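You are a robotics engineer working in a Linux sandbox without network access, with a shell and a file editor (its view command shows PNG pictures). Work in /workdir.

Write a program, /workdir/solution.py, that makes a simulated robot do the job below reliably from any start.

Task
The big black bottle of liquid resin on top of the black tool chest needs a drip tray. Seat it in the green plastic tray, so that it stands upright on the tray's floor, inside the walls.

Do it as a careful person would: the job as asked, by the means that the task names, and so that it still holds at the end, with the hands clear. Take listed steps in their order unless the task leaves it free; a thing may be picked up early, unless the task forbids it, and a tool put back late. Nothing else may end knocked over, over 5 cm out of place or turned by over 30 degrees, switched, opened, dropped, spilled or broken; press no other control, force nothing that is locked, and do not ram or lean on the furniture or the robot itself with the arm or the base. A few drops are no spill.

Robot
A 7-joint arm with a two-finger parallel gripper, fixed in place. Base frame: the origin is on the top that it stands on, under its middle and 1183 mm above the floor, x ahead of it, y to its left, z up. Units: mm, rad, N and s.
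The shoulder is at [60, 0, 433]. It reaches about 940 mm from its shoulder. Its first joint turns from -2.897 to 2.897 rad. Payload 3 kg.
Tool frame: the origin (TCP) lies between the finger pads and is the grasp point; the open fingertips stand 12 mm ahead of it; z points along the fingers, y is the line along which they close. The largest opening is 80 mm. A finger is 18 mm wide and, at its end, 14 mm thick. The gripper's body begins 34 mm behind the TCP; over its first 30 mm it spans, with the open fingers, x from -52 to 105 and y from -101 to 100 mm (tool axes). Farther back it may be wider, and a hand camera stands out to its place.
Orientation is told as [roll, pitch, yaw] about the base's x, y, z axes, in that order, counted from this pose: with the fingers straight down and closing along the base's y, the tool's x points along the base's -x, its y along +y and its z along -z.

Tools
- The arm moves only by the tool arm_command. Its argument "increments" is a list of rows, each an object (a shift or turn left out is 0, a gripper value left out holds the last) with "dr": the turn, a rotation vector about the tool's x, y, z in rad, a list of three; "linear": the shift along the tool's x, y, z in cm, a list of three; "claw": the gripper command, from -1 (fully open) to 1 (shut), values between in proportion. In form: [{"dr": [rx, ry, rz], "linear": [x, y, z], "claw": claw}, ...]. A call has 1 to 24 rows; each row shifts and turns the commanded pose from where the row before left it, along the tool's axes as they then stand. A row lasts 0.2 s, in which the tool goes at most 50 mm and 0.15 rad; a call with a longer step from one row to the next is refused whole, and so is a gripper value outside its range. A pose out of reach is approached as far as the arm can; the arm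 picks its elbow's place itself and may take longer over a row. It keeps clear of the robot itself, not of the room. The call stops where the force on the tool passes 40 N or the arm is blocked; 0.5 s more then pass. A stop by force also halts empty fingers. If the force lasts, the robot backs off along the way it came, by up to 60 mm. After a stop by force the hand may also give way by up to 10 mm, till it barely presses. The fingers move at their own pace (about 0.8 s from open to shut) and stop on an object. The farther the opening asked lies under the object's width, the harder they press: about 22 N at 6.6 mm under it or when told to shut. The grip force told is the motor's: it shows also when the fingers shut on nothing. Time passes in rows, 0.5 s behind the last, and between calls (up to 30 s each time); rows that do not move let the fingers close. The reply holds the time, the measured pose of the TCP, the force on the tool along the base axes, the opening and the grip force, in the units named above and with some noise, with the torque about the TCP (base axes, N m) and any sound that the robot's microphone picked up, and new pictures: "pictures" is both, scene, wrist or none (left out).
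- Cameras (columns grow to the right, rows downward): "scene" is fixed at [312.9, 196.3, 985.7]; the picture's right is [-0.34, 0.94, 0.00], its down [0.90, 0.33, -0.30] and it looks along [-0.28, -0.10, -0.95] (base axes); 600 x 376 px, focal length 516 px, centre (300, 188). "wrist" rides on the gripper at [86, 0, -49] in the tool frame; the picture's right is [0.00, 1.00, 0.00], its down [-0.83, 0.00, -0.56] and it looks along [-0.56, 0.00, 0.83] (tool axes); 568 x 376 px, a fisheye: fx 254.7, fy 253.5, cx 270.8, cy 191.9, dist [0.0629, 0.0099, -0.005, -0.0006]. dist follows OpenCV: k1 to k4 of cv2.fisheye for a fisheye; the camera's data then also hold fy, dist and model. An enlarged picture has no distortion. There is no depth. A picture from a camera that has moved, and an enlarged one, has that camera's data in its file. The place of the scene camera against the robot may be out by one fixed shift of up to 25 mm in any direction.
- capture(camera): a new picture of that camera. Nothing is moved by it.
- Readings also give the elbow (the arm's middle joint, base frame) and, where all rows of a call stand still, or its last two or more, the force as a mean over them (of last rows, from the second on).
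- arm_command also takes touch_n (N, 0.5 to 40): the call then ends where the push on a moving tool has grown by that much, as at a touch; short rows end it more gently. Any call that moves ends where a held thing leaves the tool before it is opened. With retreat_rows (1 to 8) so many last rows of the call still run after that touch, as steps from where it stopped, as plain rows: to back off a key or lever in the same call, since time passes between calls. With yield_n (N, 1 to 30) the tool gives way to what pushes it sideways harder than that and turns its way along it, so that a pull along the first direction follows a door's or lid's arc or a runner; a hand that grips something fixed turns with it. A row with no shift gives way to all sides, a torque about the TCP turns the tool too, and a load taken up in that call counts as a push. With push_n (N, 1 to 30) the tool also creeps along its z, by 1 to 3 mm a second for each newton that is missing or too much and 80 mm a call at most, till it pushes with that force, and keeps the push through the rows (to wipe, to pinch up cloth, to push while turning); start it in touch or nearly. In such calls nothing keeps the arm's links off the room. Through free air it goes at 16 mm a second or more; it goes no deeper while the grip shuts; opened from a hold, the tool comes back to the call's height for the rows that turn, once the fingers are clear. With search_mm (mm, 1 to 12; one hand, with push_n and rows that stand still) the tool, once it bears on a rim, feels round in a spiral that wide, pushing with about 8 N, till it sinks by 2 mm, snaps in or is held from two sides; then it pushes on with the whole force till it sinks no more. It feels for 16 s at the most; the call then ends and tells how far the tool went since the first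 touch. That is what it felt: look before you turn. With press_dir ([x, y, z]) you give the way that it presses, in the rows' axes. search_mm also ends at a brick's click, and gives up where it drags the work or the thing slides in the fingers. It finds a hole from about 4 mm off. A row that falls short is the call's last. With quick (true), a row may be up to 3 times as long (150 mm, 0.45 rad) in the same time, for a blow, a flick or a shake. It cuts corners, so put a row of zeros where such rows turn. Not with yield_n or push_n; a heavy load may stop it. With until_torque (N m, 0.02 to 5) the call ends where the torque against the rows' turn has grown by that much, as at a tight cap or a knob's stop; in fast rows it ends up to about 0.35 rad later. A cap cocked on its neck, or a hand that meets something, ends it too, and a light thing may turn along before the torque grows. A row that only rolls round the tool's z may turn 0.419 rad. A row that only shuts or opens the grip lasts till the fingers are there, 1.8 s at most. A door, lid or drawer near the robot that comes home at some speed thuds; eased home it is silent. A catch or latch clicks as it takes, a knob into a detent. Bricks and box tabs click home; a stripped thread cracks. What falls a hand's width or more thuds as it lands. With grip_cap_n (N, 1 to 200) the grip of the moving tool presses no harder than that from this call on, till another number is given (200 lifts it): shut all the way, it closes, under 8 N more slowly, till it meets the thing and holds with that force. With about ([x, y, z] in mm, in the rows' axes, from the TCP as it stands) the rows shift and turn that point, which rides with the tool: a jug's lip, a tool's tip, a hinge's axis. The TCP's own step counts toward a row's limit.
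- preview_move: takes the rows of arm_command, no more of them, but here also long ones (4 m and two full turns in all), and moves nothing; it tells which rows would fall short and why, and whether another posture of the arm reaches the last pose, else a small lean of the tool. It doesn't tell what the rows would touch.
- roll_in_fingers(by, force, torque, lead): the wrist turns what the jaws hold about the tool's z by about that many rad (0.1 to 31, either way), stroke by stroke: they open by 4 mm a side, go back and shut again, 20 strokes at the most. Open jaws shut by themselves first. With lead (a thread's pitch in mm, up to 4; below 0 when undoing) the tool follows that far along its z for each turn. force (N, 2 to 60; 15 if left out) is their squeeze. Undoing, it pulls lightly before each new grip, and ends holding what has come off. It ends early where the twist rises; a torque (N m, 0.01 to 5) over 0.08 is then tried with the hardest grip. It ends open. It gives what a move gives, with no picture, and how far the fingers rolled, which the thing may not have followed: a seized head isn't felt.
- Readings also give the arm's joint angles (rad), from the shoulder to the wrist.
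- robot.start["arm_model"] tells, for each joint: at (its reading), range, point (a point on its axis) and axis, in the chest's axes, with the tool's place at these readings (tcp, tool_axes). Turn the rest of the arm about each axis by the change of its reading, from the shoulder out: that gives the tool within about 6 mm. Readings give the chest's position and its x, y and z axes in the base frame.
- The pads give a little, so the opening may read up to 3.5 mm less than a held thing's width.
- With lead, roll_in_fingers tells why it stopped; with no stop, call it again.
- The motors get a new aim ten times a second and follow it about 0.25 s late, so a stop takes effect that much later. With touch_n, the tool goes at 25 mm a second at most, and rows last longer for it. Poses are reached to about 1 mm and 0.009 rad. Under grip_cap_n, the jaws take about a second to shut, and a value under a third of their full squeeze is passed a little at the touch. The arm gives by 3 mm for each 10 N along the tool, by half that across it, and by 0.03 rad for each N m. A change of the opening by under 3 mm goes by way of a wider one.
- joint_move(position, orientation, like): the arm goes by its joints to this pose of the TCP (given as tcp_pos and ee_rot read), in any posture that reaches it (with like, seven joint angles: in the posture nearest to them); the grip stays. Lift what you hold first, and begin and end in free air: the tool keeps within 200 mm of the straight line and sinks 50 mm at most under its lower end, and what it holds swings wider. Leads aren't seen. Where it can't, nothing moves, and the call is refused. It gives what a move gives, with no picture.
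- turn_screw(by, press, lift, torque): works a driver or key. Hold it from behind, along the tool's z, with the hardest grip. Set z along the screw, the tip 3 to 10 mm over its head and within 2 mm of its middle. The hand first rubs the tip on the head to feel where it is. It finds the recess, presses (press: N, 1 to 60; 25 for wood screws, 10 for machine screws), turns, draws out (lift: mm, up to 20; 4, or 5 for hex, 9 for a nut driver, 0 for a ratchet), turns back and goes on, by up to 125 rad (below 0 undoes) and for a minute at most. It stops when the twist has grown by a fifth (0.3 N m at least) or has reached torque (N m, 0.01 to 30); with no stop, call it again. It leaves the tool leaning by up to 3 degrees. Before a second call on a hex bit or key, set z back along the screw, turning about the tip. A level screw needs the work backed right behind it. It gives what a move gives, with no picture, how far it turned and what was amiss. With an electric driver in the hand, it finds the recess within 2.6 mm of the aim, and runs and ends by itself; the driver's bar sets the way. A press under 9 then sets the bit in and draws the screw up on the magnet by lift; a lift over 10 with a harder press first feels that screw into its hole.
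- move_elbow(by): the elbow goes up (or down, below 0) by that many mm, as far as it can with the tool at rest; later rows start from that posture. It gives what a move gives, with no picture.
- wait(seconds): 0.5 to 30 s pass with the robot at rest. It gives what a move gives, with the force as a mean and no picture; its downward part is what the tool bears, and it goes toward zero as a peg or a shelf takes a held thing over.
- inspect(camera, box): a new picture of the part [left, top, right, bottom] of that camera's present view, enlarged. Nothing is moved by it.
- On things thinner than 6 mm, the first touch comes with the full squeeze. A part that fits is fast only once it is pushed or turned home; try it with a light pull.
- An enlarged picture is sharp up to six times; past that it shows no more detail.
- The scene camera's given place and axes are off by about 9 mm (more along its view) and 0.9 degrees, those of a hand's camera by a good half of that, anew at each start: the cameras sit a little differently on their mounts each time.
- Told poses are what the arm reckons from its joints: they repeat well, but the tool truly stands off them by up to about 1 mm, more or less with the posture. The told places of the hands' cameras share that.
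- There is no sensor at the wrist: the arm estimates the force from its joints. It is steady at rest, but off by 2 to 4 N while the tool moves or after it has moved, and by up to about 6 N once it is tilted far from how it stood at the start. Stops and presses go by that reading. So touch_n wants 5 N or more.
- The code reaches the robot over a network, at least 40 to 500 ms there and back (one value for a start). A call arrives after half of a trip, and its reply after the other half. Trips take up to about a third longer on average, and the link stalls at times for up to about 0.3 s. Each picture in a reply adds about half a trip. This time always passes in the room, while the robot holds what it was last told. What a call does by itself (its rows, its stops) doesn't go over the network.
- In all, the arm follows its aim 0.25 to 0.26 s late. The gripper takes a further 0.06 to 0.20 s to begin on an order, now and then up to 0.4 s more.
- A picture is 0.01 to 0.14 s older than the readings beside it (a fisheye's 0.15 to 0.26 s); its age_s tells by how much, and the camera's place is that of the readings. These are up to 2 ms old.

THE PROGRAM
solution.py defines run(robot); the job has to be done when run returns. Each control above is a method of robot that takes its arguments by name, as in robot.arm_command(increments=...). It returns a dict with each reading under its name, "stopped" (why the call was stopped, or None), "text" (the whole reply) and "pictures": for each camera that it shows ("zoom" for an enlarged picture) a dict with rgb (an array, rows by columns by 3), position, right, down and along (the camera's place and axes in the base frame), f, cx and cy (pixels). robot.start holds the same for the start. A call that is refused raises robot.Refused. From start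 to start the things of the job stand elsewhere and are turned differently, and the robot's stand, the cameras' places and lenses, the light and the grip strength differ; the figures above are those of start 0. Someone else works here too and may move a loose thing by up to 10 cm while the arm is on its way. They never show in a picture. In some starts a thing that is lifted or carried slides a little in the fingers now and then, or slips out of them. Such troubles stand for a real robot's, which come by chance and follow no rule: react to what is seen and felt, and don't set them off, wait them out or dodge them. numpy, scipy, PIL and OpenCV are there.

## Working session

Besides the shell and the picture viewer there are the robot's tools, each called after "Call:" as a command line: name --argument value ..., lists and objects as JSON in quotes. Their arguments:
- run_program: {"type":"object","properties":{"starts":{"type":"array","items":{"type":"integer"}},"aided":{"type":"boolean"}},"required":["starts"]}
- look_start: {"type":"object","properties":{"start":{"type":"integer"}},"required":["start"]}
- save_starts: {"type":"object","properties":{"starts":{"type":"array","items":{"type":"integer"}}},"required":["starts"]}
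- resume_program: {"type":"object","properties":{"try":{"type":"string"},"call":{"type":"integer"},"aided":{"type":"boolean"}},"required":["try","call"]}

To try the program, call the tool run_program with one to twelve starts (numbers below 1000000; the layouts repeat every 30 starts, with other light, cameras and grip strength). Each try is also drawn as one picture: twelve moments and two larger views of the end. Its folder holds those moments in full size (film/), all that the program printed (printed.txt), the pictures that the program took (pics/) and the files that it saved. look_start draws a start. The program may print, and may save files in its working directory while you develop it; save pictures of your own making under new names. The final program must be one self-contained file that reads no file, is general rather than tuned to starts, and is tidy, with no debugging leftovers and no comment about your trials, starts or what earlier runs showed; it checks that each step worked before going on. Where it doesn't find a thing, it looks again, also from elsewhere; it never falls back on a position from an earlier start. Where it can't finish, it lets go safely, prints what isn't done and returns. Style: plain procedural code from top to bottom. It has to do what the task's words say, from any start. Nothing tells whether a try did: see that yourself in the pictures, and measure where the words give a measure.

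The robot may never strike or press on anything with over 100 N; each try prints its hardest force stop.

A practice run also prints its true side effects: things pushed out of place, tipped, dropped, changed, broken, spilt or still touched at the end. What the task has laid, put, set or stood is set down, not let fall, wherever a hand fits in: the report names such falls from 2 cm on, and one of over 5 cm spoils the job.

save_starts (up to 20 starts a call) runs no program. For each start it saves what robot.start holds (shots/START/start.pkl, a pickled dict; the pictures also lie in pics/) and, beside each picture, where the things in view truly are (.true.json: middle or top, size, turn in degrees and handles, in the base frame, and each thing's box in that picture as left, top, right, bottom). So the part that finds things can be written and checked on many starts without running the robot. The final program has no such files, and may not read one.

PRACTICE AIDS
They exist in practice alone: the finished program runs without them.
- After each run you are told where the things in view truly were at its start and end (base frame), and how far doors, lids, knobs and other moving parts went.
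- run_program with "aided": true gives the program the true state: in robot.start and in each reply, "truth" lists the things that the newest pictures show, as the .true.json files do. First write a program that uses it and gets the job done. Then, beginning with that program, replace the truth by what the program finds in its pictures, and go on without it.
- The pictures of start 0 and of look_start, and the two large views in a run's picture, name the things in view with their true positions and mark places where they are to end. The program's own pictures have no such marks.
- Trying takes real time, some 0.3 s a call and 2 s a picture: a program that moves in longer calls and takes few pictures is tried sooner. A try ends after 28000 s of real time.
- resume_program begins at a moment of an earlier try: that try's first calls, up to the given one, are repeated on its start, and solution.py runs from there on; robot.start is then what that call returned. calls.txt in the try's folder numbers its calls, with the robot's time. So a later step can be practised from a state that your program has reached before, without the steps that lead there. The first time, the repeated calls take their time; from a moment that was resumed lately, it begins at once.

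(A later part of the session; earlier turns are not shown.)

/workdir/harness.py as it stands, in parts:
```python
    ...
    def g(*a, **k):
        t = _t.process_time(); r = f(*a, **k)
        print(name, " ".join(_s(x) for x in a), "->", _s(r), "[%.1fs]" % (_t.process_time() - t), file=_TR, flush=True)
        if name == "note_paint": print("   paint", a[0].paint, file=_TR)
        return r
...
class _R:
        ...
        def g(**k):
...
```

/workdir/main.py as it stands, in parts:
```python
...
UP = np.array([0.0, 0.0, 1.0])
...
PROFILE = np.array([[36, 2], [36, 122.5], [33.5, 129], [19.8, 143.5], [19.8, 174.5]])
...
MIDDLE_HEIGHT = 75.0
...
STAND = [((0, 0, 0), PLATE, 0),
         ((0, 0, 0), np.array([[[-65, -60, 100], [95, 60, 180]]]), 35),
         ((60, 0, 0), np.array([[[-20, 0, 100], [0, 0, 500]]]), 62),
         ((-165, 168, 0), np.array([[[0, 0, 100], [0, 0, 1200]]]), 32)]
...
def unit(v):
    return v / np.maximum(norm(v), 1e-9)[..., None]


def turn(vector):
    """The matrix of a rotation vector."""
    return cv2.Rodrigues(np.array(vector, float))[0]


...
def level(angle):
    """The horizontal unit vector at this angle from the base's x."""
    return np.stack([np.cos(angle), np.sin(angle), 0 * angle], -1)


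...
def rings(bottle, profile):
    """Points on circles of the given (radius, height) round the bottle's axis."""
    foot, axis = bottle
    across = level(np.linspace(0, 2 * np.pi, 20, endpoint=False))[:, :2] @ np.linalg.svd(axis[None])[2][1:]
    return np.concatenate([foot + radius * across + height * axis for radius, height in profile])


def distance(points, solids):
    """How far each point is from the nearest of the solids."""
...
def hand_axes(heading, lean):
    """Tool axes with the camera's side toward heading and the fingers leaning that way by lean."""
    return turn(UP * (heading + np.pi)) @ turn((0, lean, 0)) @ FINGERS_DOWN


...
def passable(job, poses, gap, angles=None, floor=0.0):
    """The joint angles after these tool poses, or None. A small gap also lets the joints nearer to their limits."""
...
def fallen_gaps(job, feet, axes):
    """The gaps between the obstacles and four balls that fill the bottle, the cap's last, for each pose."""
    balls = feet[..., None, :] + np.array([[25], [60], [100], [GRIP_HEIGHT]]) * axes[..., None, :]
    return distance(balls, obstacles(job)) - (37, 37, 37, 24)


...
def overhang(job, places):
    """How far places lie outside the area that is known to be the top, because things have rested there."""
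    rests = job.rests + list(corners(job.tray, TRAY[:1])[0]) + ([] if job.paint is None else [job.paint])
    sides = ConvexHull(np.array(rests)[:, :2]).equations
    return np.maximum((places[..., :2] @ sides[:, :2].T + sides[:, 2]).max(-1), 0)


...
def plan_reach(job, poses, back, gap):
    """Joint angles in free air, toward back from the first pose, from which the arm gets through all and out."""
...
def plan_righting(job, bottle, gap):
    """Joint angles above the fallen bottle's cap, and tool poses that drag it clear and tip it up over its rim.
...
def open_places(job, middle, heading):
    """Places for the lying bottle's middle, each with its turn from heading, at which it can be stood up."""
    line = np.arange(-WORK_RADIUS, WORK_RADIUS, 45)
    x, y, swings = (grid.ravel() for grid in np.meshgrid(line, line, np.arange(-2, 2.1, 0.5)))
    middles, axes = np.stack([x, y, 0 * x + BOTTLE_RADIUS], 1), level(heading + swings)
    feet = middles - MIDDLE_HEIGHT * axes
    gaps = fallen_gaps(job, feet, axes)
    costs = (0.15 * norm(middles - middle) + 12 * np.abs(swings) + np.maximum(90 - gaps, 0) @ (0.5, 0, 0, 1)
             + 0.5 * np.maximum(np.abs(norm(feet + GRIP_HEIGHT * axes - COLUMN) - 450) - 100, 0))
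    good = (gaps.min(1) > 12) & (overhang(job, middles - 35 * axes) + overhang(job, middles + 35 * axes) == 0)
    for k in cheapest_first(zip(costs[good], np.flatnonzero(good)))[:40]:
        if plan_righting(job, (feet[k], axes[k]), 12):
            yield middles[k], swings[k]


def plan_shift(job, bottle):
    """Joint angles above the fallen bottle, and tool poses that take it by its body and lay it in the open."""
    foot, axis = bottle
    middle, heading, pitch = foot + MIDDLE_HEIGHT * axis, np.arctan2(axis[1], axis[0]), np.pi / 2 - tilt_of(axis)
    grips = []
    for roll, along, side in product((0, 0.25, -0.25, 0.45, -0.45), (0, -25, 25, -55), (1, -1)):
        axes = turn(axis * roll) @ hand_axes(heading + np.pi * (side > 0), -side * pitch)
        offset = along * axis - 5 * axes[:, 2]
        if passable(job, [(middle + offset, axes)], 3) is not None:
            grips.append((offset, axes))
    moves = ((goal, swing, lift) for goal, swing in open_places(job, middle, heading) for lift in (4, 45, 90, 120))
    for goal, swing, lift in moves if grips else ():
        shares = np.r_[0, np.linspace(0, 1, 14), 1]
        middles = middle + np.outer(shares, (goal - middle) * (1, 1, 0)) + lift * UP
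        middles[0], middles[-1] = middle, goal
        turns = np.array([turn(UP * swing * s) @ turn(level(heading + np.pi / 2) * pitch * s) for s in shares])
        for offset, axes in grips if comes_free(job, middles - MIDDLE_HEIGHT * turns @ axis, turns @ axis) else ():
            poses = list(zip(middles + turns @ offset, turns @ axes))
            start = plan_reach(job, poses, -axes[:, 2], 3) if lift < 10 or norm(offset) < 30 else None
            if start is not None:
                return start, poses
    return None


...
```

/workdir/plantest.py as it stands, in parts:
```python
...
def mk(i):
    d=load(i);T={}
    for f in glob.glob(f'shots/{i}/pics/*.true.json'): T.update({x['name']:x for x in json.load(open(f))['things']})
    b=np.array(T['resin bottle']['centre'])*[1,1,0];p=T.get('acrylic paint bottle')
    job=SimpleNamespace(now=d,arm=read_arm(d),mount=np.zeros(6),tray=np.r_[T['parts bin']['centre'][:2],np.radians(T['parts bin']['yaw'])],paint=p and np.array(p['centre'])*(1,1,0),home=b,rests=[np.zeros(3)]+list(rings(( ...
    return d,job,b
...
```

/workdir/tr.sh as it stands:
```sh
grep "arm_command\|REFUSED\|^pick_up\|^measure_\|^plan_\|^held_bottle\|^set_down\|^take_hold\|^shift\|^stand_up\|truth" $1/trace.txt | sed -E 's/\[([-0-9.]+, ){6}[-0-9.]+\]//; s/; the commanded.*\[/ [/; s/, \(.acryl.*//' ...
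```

```bash
cd /workdir && for s in 74 76 66; do echo == $s; sh tr.sh runs/016_start$s 180 | grep -v "measure_tray\|take_hold\|plan_" | grep -B7 -A8 "left the tool\|force on the tool passed\| 0.0 [234][0-9]\.[0-9] " | head -50; done
```

```text
== 74
  truth [('resin', [235.0, 161.0, 88.0], 124.0, 0), ('parts', [38.0, 438.0, 38.0], -114.0, 0)
  > arm_command 13 139.1 [235.2, 162.5, 158.3] [0.0, -1.4, 1.2] 79.5 0.1   []
  > arm_command 3 141.1 [235.4, 162.3, 158.0] [0.5, -1.3, 1.8] 39.2 39.8   []
  > arm_command 4 142.8 [233.8, 162.2, 197.8] [-0.4, -0.2, -6.4] 39.2 39.6   []
pick_up  ([235.73 161.49   0.  ],[0. 0. 1.]) -> None [0.3s]
  truth [('resin', [234.0, 162.0, 128.0], 124.0, 0), ('parts', [38.0, 438.0, 38.0], -114.0, 0)
held_bottle  view20 -> ([235.05 162.78  38.9 ],[-0. -0.  1.]) [0.2s]
  > arm_command 17 147.1 [209.7, 224.1, 198.8] [-1.4, 0.1, -0.5] 0.0 31.3  stopped in row 12: the held thing left the tool []
  > arm_command 3 149.3 [210.0, 223.5, 198.9] [-0.9, -0.3, -0.6] 79.2 0.1   []
  > arm_command 2 150.6 [209.9, 223.3, 220.0] [-0.5, 0.1, -1.6] 79.2 0.1   []
  truth [('resin', [223.0, 190.0, 88.0], 130.0, 0), ('parts', [38.0, 438.0, 38.0], -114.0, 0)
measure_bottle  [209.9 223.3 220. ] -> ([224.   191.28   0.  ],[0. 0. 1.]) [0.7s]
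  truth [('resin', [223.0, 190.0, 88.0], 130.0, 0), ('parts', [38.0, 438.0, 38.0], -114.0, 0)]
  truth [('resin', [223.0, 190.0, 88.0], 130.0, 0), ('parts', [38.0, 438.0, 38.0], -114.0, 0)
  > arm_command 13 182.0 [224.0, 190.9, 157.8] [-0.3, 0.3, 0.8] 79.2 0.0   []
  > arm_command 3 183.8 [223.7, 190.7, 157.6] [-0.4, -0.1, 0.4] 39.2 40.0   []
== 76
  truth [('resin', [-4.0, -229.0, 88.0], -77.0, 0), ('parts', [120.0, -388.0, 38.0], 157.0, 0)
measure_bottle  [  -0.15 -202.98    0.  ] -> ([  -4.98 -227.9     0.  ],[0. 0. 1.]) [0.6s]
  > arm_command 13 25.4 [-4.6, -228.0, 157.4] [3.2, -1.1, 2.8] 79.9 0.1   []
  > arm_command 3 27.3 [-4.4, -228.0, 157.5] [4.1, -1.4, 2.5] 39.3 43.3   []
  > arm_command 4 28.7 [-5.0, -228.0, 197.5] [2.1, -0.6, -4.8] 38.9 42.6   []
pick_up  ([  -4.98 -227.9     0.  ],[0. 0. 1.]) -> None [0.2s]
  > arm_command 3 30.1 [2.0, -240.5, 197.9] [2.5, 0.2, -4.3] 38.9 43.2   []
  > arm_command 5 31.6 [3.2, -243.4, 182.7] [1.9, -1.1, -3.1] 38.9 42.8  stopped in row 5: the force on the tool passed its limit at 46 N (the readings are from af []
  > arm_command 12 34.8 [54.4, -349.9, 166.4] [2.3, -0.1, -3.5] 38.9 42.9   []
  > arm_command 3 36.6 [54.7, -349.1, 166.3] [2.7, -0.9, 1.3] 79.9 0.1   []
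  > arm_command 6 41.1 [53.9, -349.8, 250.4] [3.3, -1.0, 0.5] 79.9 0.1   []
  truth [('resin', [13.0, -363.0, 36.0], 13.0, 90), ('parts', [190.0, -434.0, 38.0], 178.0, 0)
measure_bottle  [  53.9 -349.8  250.4] -> ([  -6.31 -276.32   34.59],[ 0.21 -0.98  0.03]) [7.2s]
  > arm_command 24 77.7 [28.2, -433.3, 102.5] [1.4, -1.5, 2.7] 79.9 0.0   []
  > arm_command 13 81.0 [28.5, -434.5, 38.3] [2.5, -1.5, 1.5] 79.9 0.0   []
  > arm_command 3 82.8 [28.5, -434.7, 38.2] [2.0, -1.2, 1.8] 38.9 42.8   []
--
measure_bottle  [ -11.9 -248.7  217.1] -> ([ -21.4  -214.04    0.  ],[0. 0. 1.]) [0.5s]
  > arm_command 13 122.1 [-21.6, -214.0, 157.4] [2.0, -1.0, 2.3] 79.9 0.1   []
  > arm_command 3 123.8 [-21.5, -214.0, 157.4] [3.1, -1.2, 2.0] 39.9 42.6   []
  > arm_command 4 125.7 [-21.3, -213.9, 198.0] [1.4, -0.7, -4.7] 39.6 42.9   []
pick_up  ([ -21.4  -214.04    0.  ],[0. 0. 1.]) -> None [0.2s]
  truth [('resin', [-21.0, -214.0, 105.0], -50.0, 0), ('parts', [190.0, -434.0, 38.0], 178.0, 0)
held_bottle  view20 -> ([ -21.84 -212.63   18.77],[ 0.   -0.01  1.  ]) [0.2s]
  > arm_command 12 129.3 [2.9, -263.0, 219.4] [2.0, -1.7, 2.4] 0.0 32.3  stopped in row 11: the held thing left the tool []
  > arm_command 3 131.4 [2.8, -263.1, 219.4] [2.1, -1.6, 2.3] 79.9 0.0   []
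  truth [('resin', [-10.0, -233.0, 88.0], -48.0, 0), ('parts', [190.0, -434.0, 38.0], 178.0, 0)]
  truth [('resin', [-10.0, -233.0, 88.0], -48.0, 0), ('parts', [190.0, -434.0, 38.0], 178.0, 0)
measure_bottle  [   2.8 -263.1  219.4] -> ([ -10.09 -232.47    0.  ],[0. 0. 1.]) [0.6s]
  > arm_command 13 161.1 [-9.8, -232.4, 157.9] [2.0, -0.8, 2.2] 79.9 0.1   []
  > arm_command 3 162.9 [-9.9, -232.3, 157.9] [1.6, -1.6, 1.3] 39.6 42.5   []
  > arm_command 4 164.4 [-10.0, -231.9, 198.1] [1.7, 0.0, -5.7] 39.6 42.7   []
pick_up  ([ -10.09 -232.47    0.  ],[0. 0. 1.]) -> None [0.2s]
== 66
  truth [('resin', [282.0, -179.0, 88.0], -144.0, 0), ('parts', [341.0, 40.0, 38.0], 20.0, 0)
  truth [('resin', [282.0, -179.0, 88.0], -144.0, 0), ('parts', [341.0, 40.0, 38.0], 20.0, 0)]
  truth [('resin', [282.0, -179.0, 88.0], -144.0, 0), ('parts', [341.0, 40.0, 38.0], 20.0, 0)
measure_bottle  [ 285.28 -175.4     0.  ] -> ([ 282.44 -179.48    0.  ],[0. 0. 1.]) [0.6s]
  > arm_command 13 26.6 [283.1, -180.2, 157.7] [1.2, 0.0, -1.5] 79.9 0.1   []
  > arm_command 3 28.6 [283.1, -180.2, 157.8] [1.2, -0.5, -1.5] 39.1 39.9   []
  > arm_command 4 31.2 [282.4, -179.8, 196.8] [0.7, 0.2, -2.1] 0.0 26.4  stopped in row 4: the held thing left the tool []
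pick_up  ([ 282.44 -179.48    0.  ],[0. 0. 1.]) -> the bottle slipped out while it was lifted [0.3s]
  > arm_command 3 33.4 [282.4, -179.8, 196.7] [0.5, 0.1, -2.0] 79.7 0.0   []
  > arm_command 2 34.5 [282.4, -179.7, 220.4] [0.8, -0.3, -1.2] 79.7 0.1   []
  truth [('resin', [282.0, -177.0, 88.0], -142.0, 0), ('parts', [341.0, 40.0, 38.0], 20.0, 0)
measure_bottle  [ 282.4 -179.7  220.4] -> ([ 282.69 -177.42    0.  ],[0. 0. 1.]) [0.6s]
  truth [('resin', [282.0, -177.0, 88.0], -142.0, 0), ('parts', [341.0, 40.0, 38.0], 20.0, 0)]
  truth [('resin', [282.0, -177.0, 88.0], -142.0, 0), ('parts', [341.0, 40.0, 38.0], 20.0, 0)
  > arm_command 13 62.8 [283.7, -177.6, 157.3] [1.1, -1.1, -0.5] 79.7 0.1   []
```

```bash
cd /workdir && for s in 66 64 29 62 82; do echo == $s; grep "truth\|arm_command\|wait\|^stand_up" runs/016_start$s/trace.txt | sed -E 's/\[([-0-9.]+, ){6}[-0-9.]+\]//' | awk '/truth/{if($0!~/acryl/||$0==last)next;last=$0}{print}' | cut -c1-170 | head -24; done
```

```text
== 66
  truth [('resin', [282.0, -179.0, 88.0], -144.0, 0), ('parts', [341.0, 40.0, 38.0], 20.0, 0), ('acryl', [514.0, -232.0, 75.0], 19.0, 0)]
  > arm_command 13 26.6 [283.1, -180.2, 157.7] [1.2, 0.0, -1.5] 79.9 0.1   []
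  > arm_command 3 28.6 [283.1, -180.2, 157.8] [1.2, -0.5, -1.5] 39.1 39.9   []
  > arm_command 4 31.2 [282.4, -179.8, 196.8] [0.7, 0.2, -2.1] 0.0 26.4  stopped in row 4: the held thing left the tool; the commanded pose is now the measured one []
  > arm_command 3 33.4 [282.4, -179.8, 196.7] [0.5, 0.1, -2.0] 79.7 0.0   []
  > arm_command 2 34.5 [282.4, -179.7, 220.4] [0.8, -0.3, -1.2] 79.7 0.1   []
  truth [('resin', [282.0, -177.0, 88.0], -142.0, 0), ('parts', [341.0, 40.0, 38.0], 20.0, 0), ('acryl', [514.0, -232.0, 75.0], 19.0, 0)]
  > arm_command 13 62.8 [283.7, -177.6, 157.3] [1.1, -1.1, -0.5] 79.7 0.1   []
  > arm_command 3 65.1 [283.5, -177.9, 157.2] [0.8, -0.8, -0.6] 38.9 40.2   []
  > arm_command 4 66.7 [283.3, -177.9, 196.9] [0.4, -0.1, -7.0] 38.9 40.0   []
  > arm_command 5 68.6 [292.8, -134.9, 198.6] [0.6, -1.2, -6.9] 38.9 40.5   []
  > arm_command 6 70.6 [292.0, -134.6, 157.8] [1.7, 0.1, -6.2] 38.9 40.2   []
  > arm_command 10 73.3 [346.7, -46.5, 148.2] [2.5, 0.8, 2.4] 38.9 40.1   []
  > arm_command 3 75.1 [346.3, -46.9, 148.1] [3.1, 0.5, -1.6] 79.7 0.0   []
  > wait 0 77.9 [346.3, -46.9, 148.0] [3.1, 0.5, -1.6] 79.7 0.4   []
  > arm_command 7 80.1 [346.3, -46.5, 237.6] [2.8, 0.9, -1.7] 79.7 0.1   []
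  truth [('resin', [490.0, -112.0, 36.0], 148.0, 90), ('parts', [272.0, 329.0, -1145.0], 16.0, 0), ('acryl', [516.0, -235.0, 75.0], 21.0, 0)]
== 64
  truth [('resin', [26.0, -178.0, 88.0], -87.0, 0), ('parts', [178.0, -167.0, 38.0], 149.0, 0), ('acryl', [-20.0, -473.0, 75.0], -71.0, 0)]
  > arm_command 13 29.9 [27.8, -177.4, 158.0] [-0.3, 1.1, -0.4] 80.0 0.1   []
  > arm_command 3 31.8 [27.5, -177.4, 158.0] [-0.7, 0.8, 0.8] 40.0 30.3   []
  > arm_command 4 33.4 [27.7, -177.0, 198.3] [0.4, 0.4, -4.0] 40.0 29.8   []
  > arm_command 12 36.6 [84.4, -193.4, 264.1] [-1.1, 0.7, -4.1] 40.0 30.0   []
  > arm_command 3 38.4 [84.1, -193.4, 264.0] [-1.5, 1.2, 1.6] 80.0 0.1   []
  > wait 0 41.2 [84.1, -193.4, 264.0] [-1.9, 0.9, 1.4] 80.0 0.1   []
  truth [('resin', [-39.0, -421.0, 36.0], -92.0, 90), ('parts', [185.0, -170.0, 38.0], 153.0, 0), ('acryl', [-20.0, -485.0, 75.0], -70.0, 0)]
  > arm_command 24 139.0 [-111.0, -419.2, 101.2] [-0.4, 3.2, 0.5] 80.0 0.1   []
  > arm_command 13 142.3 [-112.0, -419.5, 36.7] [-0.8, 1.0, 1.9] 80.0 0.0   []
  > arm_command 3 144.3 [-111.9, -419.4, 36.8] [-0.5, 0.9, 1.5] 39.0 29.9   []
  > arm_command 24 149.9 [-49.2, -421.2, 156.8] [-1.4, 3.8, 2.5] 39.0 8.6   []
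  > arm_command 9 152.5 [36.2, -423.9, 159.9] [1.0, 4.7, 2.4] 39.0 9.5   []
  > arm_command 3 154.6 [36.7, -423.9, 159.9] [-0.1, 5.2, -1.6] 79.7 0.0   []
stand_up  ([  48.62 -423.81   36.1 ],[-1.    0.03  0.01]) -> None [0.2s]
  > arm_command 6 156.6 [34.3, -423.0, 238.9] [-2.1, 5.4, -2.7] 79.7 0.0   []
  truth [('resin', [37.0, -424.0, 88.0], -105.0, 0), ('parts', [185.0, -170.0, 38.0], 153.0, 0), ('acryl', [-20.0, -485.0, 75.0], -70.0, 0)]
  > arm_command 13 196.4 [37.1, -422.9, 158.5] [0.2, 0.3, 1.8] 79.7 0.1   []
  > arm_command 3 198.2 [37.1, -422.9, 158.5] [-1.0, 1.8, 1.2] 40.0 29.7   []
  > arm_command 4 199.8 [37.4, -422.0, 198.3] [-0.2, 1.4, -4.2] 40.0 29.7   []
  truth [('resin', [37.0, -423.0, 128.0], -105.0, 0), ('parts', [185.0, -170.0, 38.0], 153.0, 0), ('acryl', [-20.0, -485.0, 75.0], -70.0, 0)]
  > arm_command 24 206.3 [130.8, -289.0, 262.2] [-0.2, 0.8, -4.7] 40.0 30.3   []
  > arm_command 15 210.1 [178.0, -179.1, 261.5] [-0.6, 0.6, -4.4] 40.0 30.3   []
  truth [('resin', [178.0, -180.0, 191.0], -68.0, 0), ('parts', [185.0, -170.0, 38.0], 153.0, 0), ('acryl', [-20.0, -485.0, 75.0], -70.0, 0)]
== 29
  truth [('resin', [289.0, 88.0, 88.0], 67.0, 0), ('parts', [201.0, 284.0, 38.0], -70.0, 0), ('acryl', [314.0, 198.0, 75.0], 64.0, 0)]
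  > arm_command 13 28.4 [289.0, 88.2, 158.0] [1.3, 2.4, 0.0] 80.0 0.1   []
  > arm_command 3 30.4 [289.1, 88.0, 158.0] [1.2, 1.2, -0.4] 39.4 44.9   []
  > arm_command 4 32.0 [288.7, 89.0, 197.6] [1.6, 0.3, -5.7] 39.4 44.7   []
  > arm_command 11 35.1 [226.2, 141.7, 198.0] [1.6, -0.6, -5.4] 39.4 44.5   []
  > arm_command 6 37.1 [227.0, 141.9, 158.4] [1.7, -0.7, -4.0] 39.4 44.9   []
  > arm_command 10 39.9 [326.1, 166.4, 147.5] [-1.6, 0.5, -6.2] 39.4 45.1   []
  > arm_command 3 41.7 [327.2, 167.1, 147.8] [0.7, 1.2, 0.7] 79.5 0.1   []
  > wait 0 44.5 [327.1, 167.1, 147.7] [1.4, 1.0, 0.6] 79.5 0.1   []
  > arm_command 7 46.7 [326.4, 166.2, 244.3] [2.2, 1.7, -0.3] 79.5 0.0   []
  truth [('resin', [318.0, 152.0, 36.0], 94.0, 90), ('parts', [201.0, 284.0, 38.0], -70.0, 0), ('acryl', [374.0, 274.0, 26.0], 142.0, 90)]
stand_up  ([229.91 144.37  41.49],[ 1.    0.09 -0.04]) -> the hand can't get at the fallen bottle [3.2s]
stand_up  ([229.69 145.99  39.77],[ 1.    0.08 -0.02]) -> the hand can't get at the fallen bottle [3.4s]
stand_up  ([230.31 145.4   37.62],[ 1.    0.08 -0.01]) -> the hand can't get at the fallen bottle [3.3s]
stand_up  ([230.06 145.36  39.25],[ 1.    0.07 -0.02]) -> the hand can't get at the fallen bottle [3.5s]
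stand_up  ([229.57 145.21  38.63],[ 1.    0.08 -0.03]) -> the hand can't get at the fallen bottle [3.6s]
stand_up  ([230.18 145.69  37.76],[ 1.    0.07 -0.02]) -> the hand can't get at the fallen bottle [4.2s]
stand_up  ([230.33 143.49  39.21],[ 1.    0.09 -0.  ]) -> the hand can't get at the fallen bottle [4.5s]
stand_up  ([230.2  145.81  38.88],[ 1.    0.08 -0.  ]) -> the hand can't get at the fallen bottle [4.2s]
== 62
  truth [('resin', [79.0, -225.0, 88.0], -154.0, 0), ('parts', [287.0, -143.0, 38.0], 52.0, 0), ('acryl', [134.0, -320.0, 75.0], -26.0, 0)]
  > arm_command 13 29.0 [77.5, -223.9, 158.5] [-0.5, -0.7, -0.4] 80.0 0.0   []
  > arm_command 3 30.9 [77.9, -223.7, 158.4] [0.0, -0.2, -0.9] 39.7 45.0   []
  > arm_command 4 32.5 [77.6, -222.9, 198.4] [-1.9, -0.6, -5.4] 39.7 45.1   []
  > arm_command 22 37.7 [220.6, -169.8, 263.9] [-2.2, 0.6, -5.7] 39.7 45.4   []
  > arm_command 3 39.5 [220.6, -169.8, 264.3] [-2.4, 0.8, 0.0] 79.8 0.1   []
  > wait 0 42.2 [220.6, -169.9, 264.3] [-2.6, 0.3, -0.1] 79.8 0.1   ['heard: thud']
stand_up  ([ 196.88 -211.75   34.54],[-0.9  -0.43  0.  ]) -> the hand can't get at the fallen bottle [4.2s]
stand_up  ([ 197.06 -211.72   36.49],[-0.9  -0.44 -0.  ]) -> the hand can't get at the fallen bottle [4.7s]
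stand_up  ([ 196.52 -211.62   35.03],[-0.9  -0.43  0.01]) -> the hand can't get at the fallen bottle [4.2s]
stand_up  ([ 196.76 -211.95   37.37],[-0.9  -0.44 -0.  ]) -> the hand can't get at the fallen bottle [4.5s]
stand_up  ([ 197.32 -210.69   32.97],[-0.9  -0.44  0.03]) -> the hand can't get at the fallen bottle [4.7s]
stand_up  ([ 197.03 -211.76   37.1 ],[-0.9  -0.44 -0.  ]) -> the hand can't get at the fallen bottle [5.3s]
stand_up  ([ 196.74 -211.08   34.68],[-0.9  -0.44  0.01]) -> the hand can't get at the fallen bottle [4.9s]
stand_up  ([ 196.48 -211.44   35.79],[-0.9  -0.43 -0.01]) -> the hand can't get at the fallen bottle [4.8s]
== 82
  truth [('resin', [17.0, -355.0, 88.0], -82.0, 0), ('parts', [193.0, -149.0, 38.0], -86.0, 0), ('acryl', [-132.0, -375.0, 75.0], -71.0, 0)]
  > arm_command 13 25.4 [18.2, -353.9, 158.0] [-0.5, -1.3, 0.2] 80.0 0.0   []
  > arm_command 3 27.1 [17.7, -353.9, 158.0] [-3.1, 0.1, 0.8] 39.8 41.5   []
  > arm_command 4 29.1 [17.3, -353.5, 198.3] [-0.2, -0.8, -6.9] 39.4 41.9   []
  > arm_command 24 34.6 [167.4, -221.4, 262.9] [-1.7, -1.5, -4.8] 39.4 41.8   []
  > arm_command 2 35.6 [177.1, -206.4, 263.0] [-1.8, -1.8, -6.1] 39.4 41.2   []
  > arm_command 3 37.2 [177.1, -206.7, 263.2] [-0.9, -0.2, -1.3] 79.4 0.2   []
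  > wait 0 39.8 [177.1, -206.7, 263.2] [-1.2, 0.0, -0.2] 79.4 0.1   []
  truth [('resin', [185.0, -319.0, 36.0], 4.0, 90), ('parts', [193.0, -148.0, 38.0], -86.0, 0), ('acryl', [-132.0, -375.0, 75.0], -71.0, 0)]
  > arm_command 24 73.7 [189.3, -388.2, 100.2] [-1.1, -0.5, 0.8] 79.4 0.0   []
  > arm_command 13 76.9 [191.0, -387.9, 35.6] [-0.8, -0.5, 1.6] 79.4 0.0   []
  > arm_command 3 78.5 [190.8, -387.8, 35.4] [-0.1, -0.1, 2.1] 39.9 42.0   []
  > arm_command 24 83.4 [197.7, -499.6, 84.9] [-1.5, -0.1, 0.8] 23.0 0.2  stopped in row 22: the held thing left the tool; the commanded pose is now the measured on []
  > arm_command 3 85.2 [196.7, -498.7, 83.9] [-1.1, -0.8, 0.2] 80.0 0.0   []
stand_up  ([ 178.22 -230.67   36.39],[ 0.06 -1.    0.  ]) -> the fallen bottle did not come up [0.6s]
  > arm_command 10 87.8 [197.6, -498.4, 219.5] [-0.2, -0.8, -1.3] 80.0 0.0   []
  truth [('resin', [188.0, -444.0, 36.0], 3.0, 90), ('parts', [193.0, -148.0, 38.0], -86.0, 0), ('acryl', [-132.0, -375.0, 75.0], -71.0, 0)]
  > arm_command 24 125.1 [190.6, -513.7, 103.3] [-0.6, -2.4, 0.7] 80.0 0.0   []
  > arm_command 14 128.5 [191.2, -514.1, 35.2] [-1.3, 0.0, 2.2] 80.0 0.1   []
  > arm_command 3 130.1 [191.2, -514.2, 35.2] [-1.2, -0.2, 2.2] 39.3 41.6   []
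  > arm_command 24 135.5 [187.4, -400.8, 161.7] [-0.4, -2.3, -2.3] 39.0 8.8   []
  > arm_command 6 137.3 [185.6, -345.0, 158.9] [-2.5, -3.6, 4.1] 39.0 8.9   []
  > arm_command 3 139.4 [185.7, -344.9, 158.9] [-1.3, -2.2, -1.2] 79.6 0.1   []
stand_up  ([ 185.22 -355.27   37.54],[ 0.04 -1.   -0.02]) -> None [0.7s]
```

```bash
cd /workdir && cat > t3.py <<'E'
from plantest import *
import main,sys
from multiprocessing import Pool
PAINTS={1:(614,286),2:(134,-320),4:(-20,-473),7:(455,-82),11:(544,216),14:(352,236),15:(239,-82),18:(214,-596),19:(540,353),20:(598,270),21:(439,300),22:(-132,-375),23:(436,303),26:(485,298)}
def one(i):
    out=[];rnd=np.random.default_rng(i)
    cases={29:[(np.array([230,145,36.]),level(.08))],2:[(np.array([197,-212,36.]),level(np.arctan2(-.43,-.9)))]}.get(i,[])
    while len(out)<3:
        d,job,b=mk(i)
        if job.paint is None: job.paint=np.r_[PAINTS[i],0.]
        if cases: bt=cases.pop()
        else:
            p=b+(job.tray*(1,1,0)-b)*rnd.uniform(0,.8);ax=level(rnd.uniform(0,6.28))
            bt=(p+36*ax+36*UP+np.r_[rnd.normal(size=2)*30,0],ax)
            if fallen_gaps(job,*bt).min()<0 or overhang(job,bt[0]+75*ax)>70 or distance(bt[0]+75*ax+50*UP,STAND)<20: continue
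        job.rests+=[p for p in rings(bt,PROFILE[:2]) if p[2]<6]
        t=time.time()
        r='R' if plan_righting(job,bt,12) or plan_righting(job,bt,2) else 'S' if plan_shift(job,bt) else 'FAIL'
        if r=='FAIL': r+=' %s %s places %d'%(bt[0],bt[1],len(list(open_places(job,bt[0]+75*bt[1],np.arctan2(bt[1][1],bt[1][0])))))
        out.append(r+' %.0fs'%(time.time()-t))
    return i,out
if __name__=='__main__':
  with Pool(2) as p:
    for i,o in p.imap(one,range(30)): print(i,o,flush=True)
E
OMP_NUM_THREADS=1 timeout 550 python3 t3.py
```

```text
0 ['R 2s', 'R 3s', 'S 1s']
1 ['R 1s', 'R 0s', 'S 8s']
2 ['FAIL [ 197. -212.   36.] [-0.9  -0.43 -0.  ] places 1 11s', 'FAIL [  99.37 -246.73   36.  ] [-0.3   0.95  0.  ] places 0 3s', 'FAIL [ 110.57 -192.43   36.  ] [-1.   -0.07  0.  ] places 1 14s']
3 ['R 4s', 'R 1s', 'R 1s']
4 ['FAIL [ 104.4  -132.81   36.  ] [-0.96 -0.27  0.  ] places 7 18s', 'R 1s', 'S 1s']
5 ['FAIL [179.15  87.43  36.  ] [ 0.35 -0.94  0.  ] places 9 81s', 'R 3s', 'R 1s']
6 ['S 3s', 'R 0s', 'S 0s']
7 ['S 3s', 'S 4s', 'R 3s']
8 ['S 2s', 'R 0s', 'S 1s']
9 ['R 0s', 'R 0s', 'R 2s']
10 ['S 2s', 'S 5s', 'R 0s']
11 ['FAIL [274.22   6.83  36.  ] [-1.    0.01  0.  ] places 11 83s', 'R 2s', 'FAIL [312.42 208.13  36.  ] [-0.16  0.99  0.  ] places 14 40s']
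12 ['S 1s', 'S 1s', 'S 2s']
13 ['S 1s', 'S 5s', 'R 0s']
14 ['FAIL [ 87.65 232.72  36.  ] [-0.64  0.77  0.  ] places 1 6s', 'FAIL [146.26 258.04  36.  ] [-0.95 -0.3   0.  ] places 1 13s', 'FAIL [246.76 175.09  36.  ] [-0.9  -0.44  0.  ] places 3 11s']
15 ['R 1s', 'R 1s', 'R 0s']
16 ['S 8s', 'R 1s', 'S 3s']
17 ['S 1s', 'S 2s', 'S 2s']
18 ['S 3s', 'R 0s', 'R 3s']
19 ['R 1s', 'R 4s', 'R 1s']
20 ['FAIL [299.48  34.94  36.  ] [-0.97  0.24  0.  ] places 33 51s', 'R 2s', 'R 3s']
21 ['S 10s', 'R 0s', 'FAIL [242.35 205.71  36.  ] [-0.56 -0.83  0.  ] places 3 25s']
22 ['R 0s', 'R 0s', 'R 1s']
23 ['S 6s', 'R 0s', 'FAIL [260.19 223.8   36.  ] [-0.98  0.18  0.  ] places 1 37s']
24 ['S 0s', 'R 0s', 'S 3s']
25 ['S 3s', 'S 3s', 'R 3s']
26 ['S 0s', 'S 1s', 'R 1s']
27 ['R 8s', 'FAIL [276.84 124.55  36.  ] [ 1.   -0.04  0.  ] places 2 46s', 'FAIL [275.32 247.5   36.  ] [ 0.22 -0.97  0.  ] places 0 11s']
28 ['R 3s', 'S 2s', 'R 3s']
29 ['FAIL [230. 145.  36.] [1.   0.08 0.  ] places 2 12s', 'R 2s', 'R 0s']
```

```bash
cd /workdir && python3 - <<'E'
s=open('main.py').read()
def rep(a,b,n=1):
    global s
    assert s.count(a)==n,(a,s.count(a))
    s=s.replace(a,b)
rep('''    for roll, along, side in product((0, 0.25, -0.25, 0.45, -0.45), (0, -25, 25, -55), (1, -1)):
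        axes = turn(axis * roll) @ hand_axes(heading + np.pi * (side > 0), -side * pitch)
        offset = along * axis - 5 * axes[:, 2]
        if passable(job, [(middle + offset, axes)], 3) is not None:
''','''    for along, lean, roll, side in product((0, -25, 25, -55), (0, 0.5, -0.5), (0, 0.25, -0.25, 0.45, -0.45), (1, -1)):
        axes = turn(axis * roll) @ hand_axes(heading + np.pi * (side > 0), lean - side * pitch)
        offset = along * axis - 5 * axes[:, 2]
        if plan_reach(job, [(middle + offset, axes)], -axes[:, 2], 3) is not None:
''')
rep("(overhang(job, middles - 35 * axes) + overhang(job, middles + 35 * axes) == 0)","(overhang(job, middles) == 0)")
rep("plan_righting(job, (feet[k], axes[k]), 12)","plan_righting(job, (feet[k], axes[k]), 8)")
rep("np.arange(-2, 2.1, 0.5)","np.arange(-3, 3.1, 0.5)")
open('main.py','w').write(s)
E
sed -i 's/range(30)): print/[2,4,5,11,14,20,21,23,27,29]): print/' t3.py; OMP_NUM_THREADS=1 timeout 560 python3 t3.py
```

```text
2 ['FAIL [ 197. -212.   36.] [-0.9  -0.43 -0.  ] places 5 27s', 'FAIL [  99.37 -246.73   36.  ] [-0.3   0.95  0.  ] places 5 18s', 'FAIL [ 110.57 -192.43   36.  ] [-1.   -0.07  0.  ] places 7 29s']
4 ['FAIL [ 104.4  -132.81   36.  ] [-0.96 -0.27  0.  ] places 17 29s', 'R 1s', 'S 1s']
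5 ['FAIL [179.15  87.43  36.  ] [ 0.35 -0.94  0.  ] places 23 78s', 'R 3s', 'R 1s']
11 ['S 26s', 'R 2s', 'FAIL [312.42 208.13  36.  ] [-0.16  0.99  0.  ] places 24 59s']
14 ['FAIL [ 87.65 232.72  36.  ] [-0.64  0.77  0.  ] places 11 35s', 'FAIL [146.26 258.04  36.  ] [-0.95 -0.3   0.  ] places 9 42s', 'FAIL [246.76 175.09  36.  ] [-0.9  -0.44  0.  ] places 11 73s']
20 ['S 10s', 'R 2s', 'R 2s']
21 ['S 4s', 'R 0s', 'S 4s']
23 ['S 9s', 'R 0s', 'S 9s']
27 ['R 7s', 'FAIL [276.84 124.55  36.  ] [ 1.   -0.04  0.  ] places 11 42s', 'FAIL [275.32 247.5   36.  ] [ 0.22 -0.97  0.  ] places 7 26s']
29 ['FAIL [230. 145.  36.] [1.   0.08 0.  ] places 7 36s', 'R 2s', 'R 0s']
```

```bash
cd /workdir && cat > t.py <<'E'
from t3 import *
from itertools import islice
for i,f,a in [(29,(230,145),(1,.08)),(11,(312.4,208.1),(-.16,.99)),(2,(197,-212),(-.9,-.43)),(14,(146,258),(-.95,-.3))]:
    d,job,b=mk(i)
    if job.paint is None: job.paint=np.r_[PAINTS[i],0.]
    foot,axis=bt=(np.r_[f,36.],unit(np.r_[a,0.]));job.rests+=[p for p in rings(bt,PROFILE[:2]) if p[2]<6]
    middle, heading, pitch = foot + MIDDLE_HEIGHT * axis, np.arctan2(axis[1], axis[0]), 0
    grips=[]
    for along, lean, roll, side in product((0, -25, 25, -55), (0, 0.5, -0.5), (0, 0.25, -0.25, 0.45, -0.45), (1, -1)):
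        axes = turn(axis * roll) @ hand_axes(heading + np.pi * (side > 0), lean - side * pitch)
        offset = along * axis - 5 * axes[:, 2]
        if plan_reach(job, [(middle + offset, axes)], -axes[:, 2], 3) is not None: grips.append((offset,axes,(along,lean,roll,side)))
    print(i,job.tray,job.paint,fallen_gaps(job,*bt),len(grips),[g[2] for g in grips][:8])
    for goal,swing in islice(open_places(job,middle,heading),5):
        o=[]
        for lift in (4,45,90,120):
            shares = np.r_[0, np.linspace(0, 1, 14), 1]
            middles = middle + np.outer(shares, (goal - middle) * (1, 1, 0)) + lift * UP
            middles[0], middles[-1] = middle, goal
            turns = np.array([turn(UP * swing * s) for s in shares])
            o.append(int(fallen_gaps(job, middles - MIDDLE_HEIGHT * turns @ axis, turns @ axis).min()))
        print('  ',goal,swing,o,'goal grips',sum(passable(job,[(goal+turns[-1]@g[0],turns[-1]@g[1])],3) is not None for g in grips))
E
OMP_NUM_THREADS=1 python3 t.py
```

```text
29 [201.   284.    -1.22] [314. 198.   0.] [  9.05 -15.06 -21.32  27.87] 0 []
   [285.  60.  36.] 0.0 [-21, -21, -21, -21] goal grips 0
   [285.  60.  36.] -0.5 [-21, -21, -21, -21] goal grips 0
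   [285. 105.  36.] -0.5 [-21, -21, -21, -21] goal grips 0
   [285.  60.  36.] -1.0 [-21, -21, -21, -21] goal grips 0
   [240.  60.  36.] -0.5 [-21, -21, -21, -21] goal grips 0
11 [391.   309.    -2.88] [544. 216.   0.] [12.5   8.95  4.9  12.02] 0 []
   [240. 240.  36.] 0.0 [4, 4, 4, 4] goal grips 0
   [240. 195.  36.] 0.0 [4, 4, 4, 4] goal grips 0
   [240. 240.  36.] 0.5 [4, 4, 4, 4] goal grips 0
   [330. 105.  36.] -2.0 [-22, -17, 4, 4] goal grips 0
   [330.  60.  36.] -1.5 [-24, -18, 4, 4] goal grips 0
2 [ 287.   -143.      0.91] [ 134. -320.    0.] [36.3  13.61  1.37 33.  ] 0 []
   [  60. -255.   36.] 0.5 [1, 1, 1, 1] goal grips 0
   [  60. -210.   36.] 0.0 [1, 1, 1, 1] goal grips 0
   [  60. -210.   36.] 0.5 [1, 1, 1, 1] goal grips 0
   [ 105. -210.   36.] 0.0 [1, 1, 1, 1] goal grips 0
   [ 240. -255.   36.] 2.0 [-24, -24, -24, -20] goal grips 0
14 [110.   380.    -1.88] [352. 236.   0.] [15.72  9.29  4.07 15.  ] 0 []
   [240. 285.  36.] -2.5 [-19, -24, -7, 4] goal grips 0
   [285. 105.  36.] 2.5 [-2, -37, -11, 0] goal grips 0
   [285. 105.  36.] 2.0 [-2, -37, -11, -2] goal grips 0
   [ 15. 285.  36.] -1.0 [0, -24, -7, 4] goal grips 0
   [285. 150.  36.] 2.0 [-2, -37, -11, 4] goal grips 0
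```

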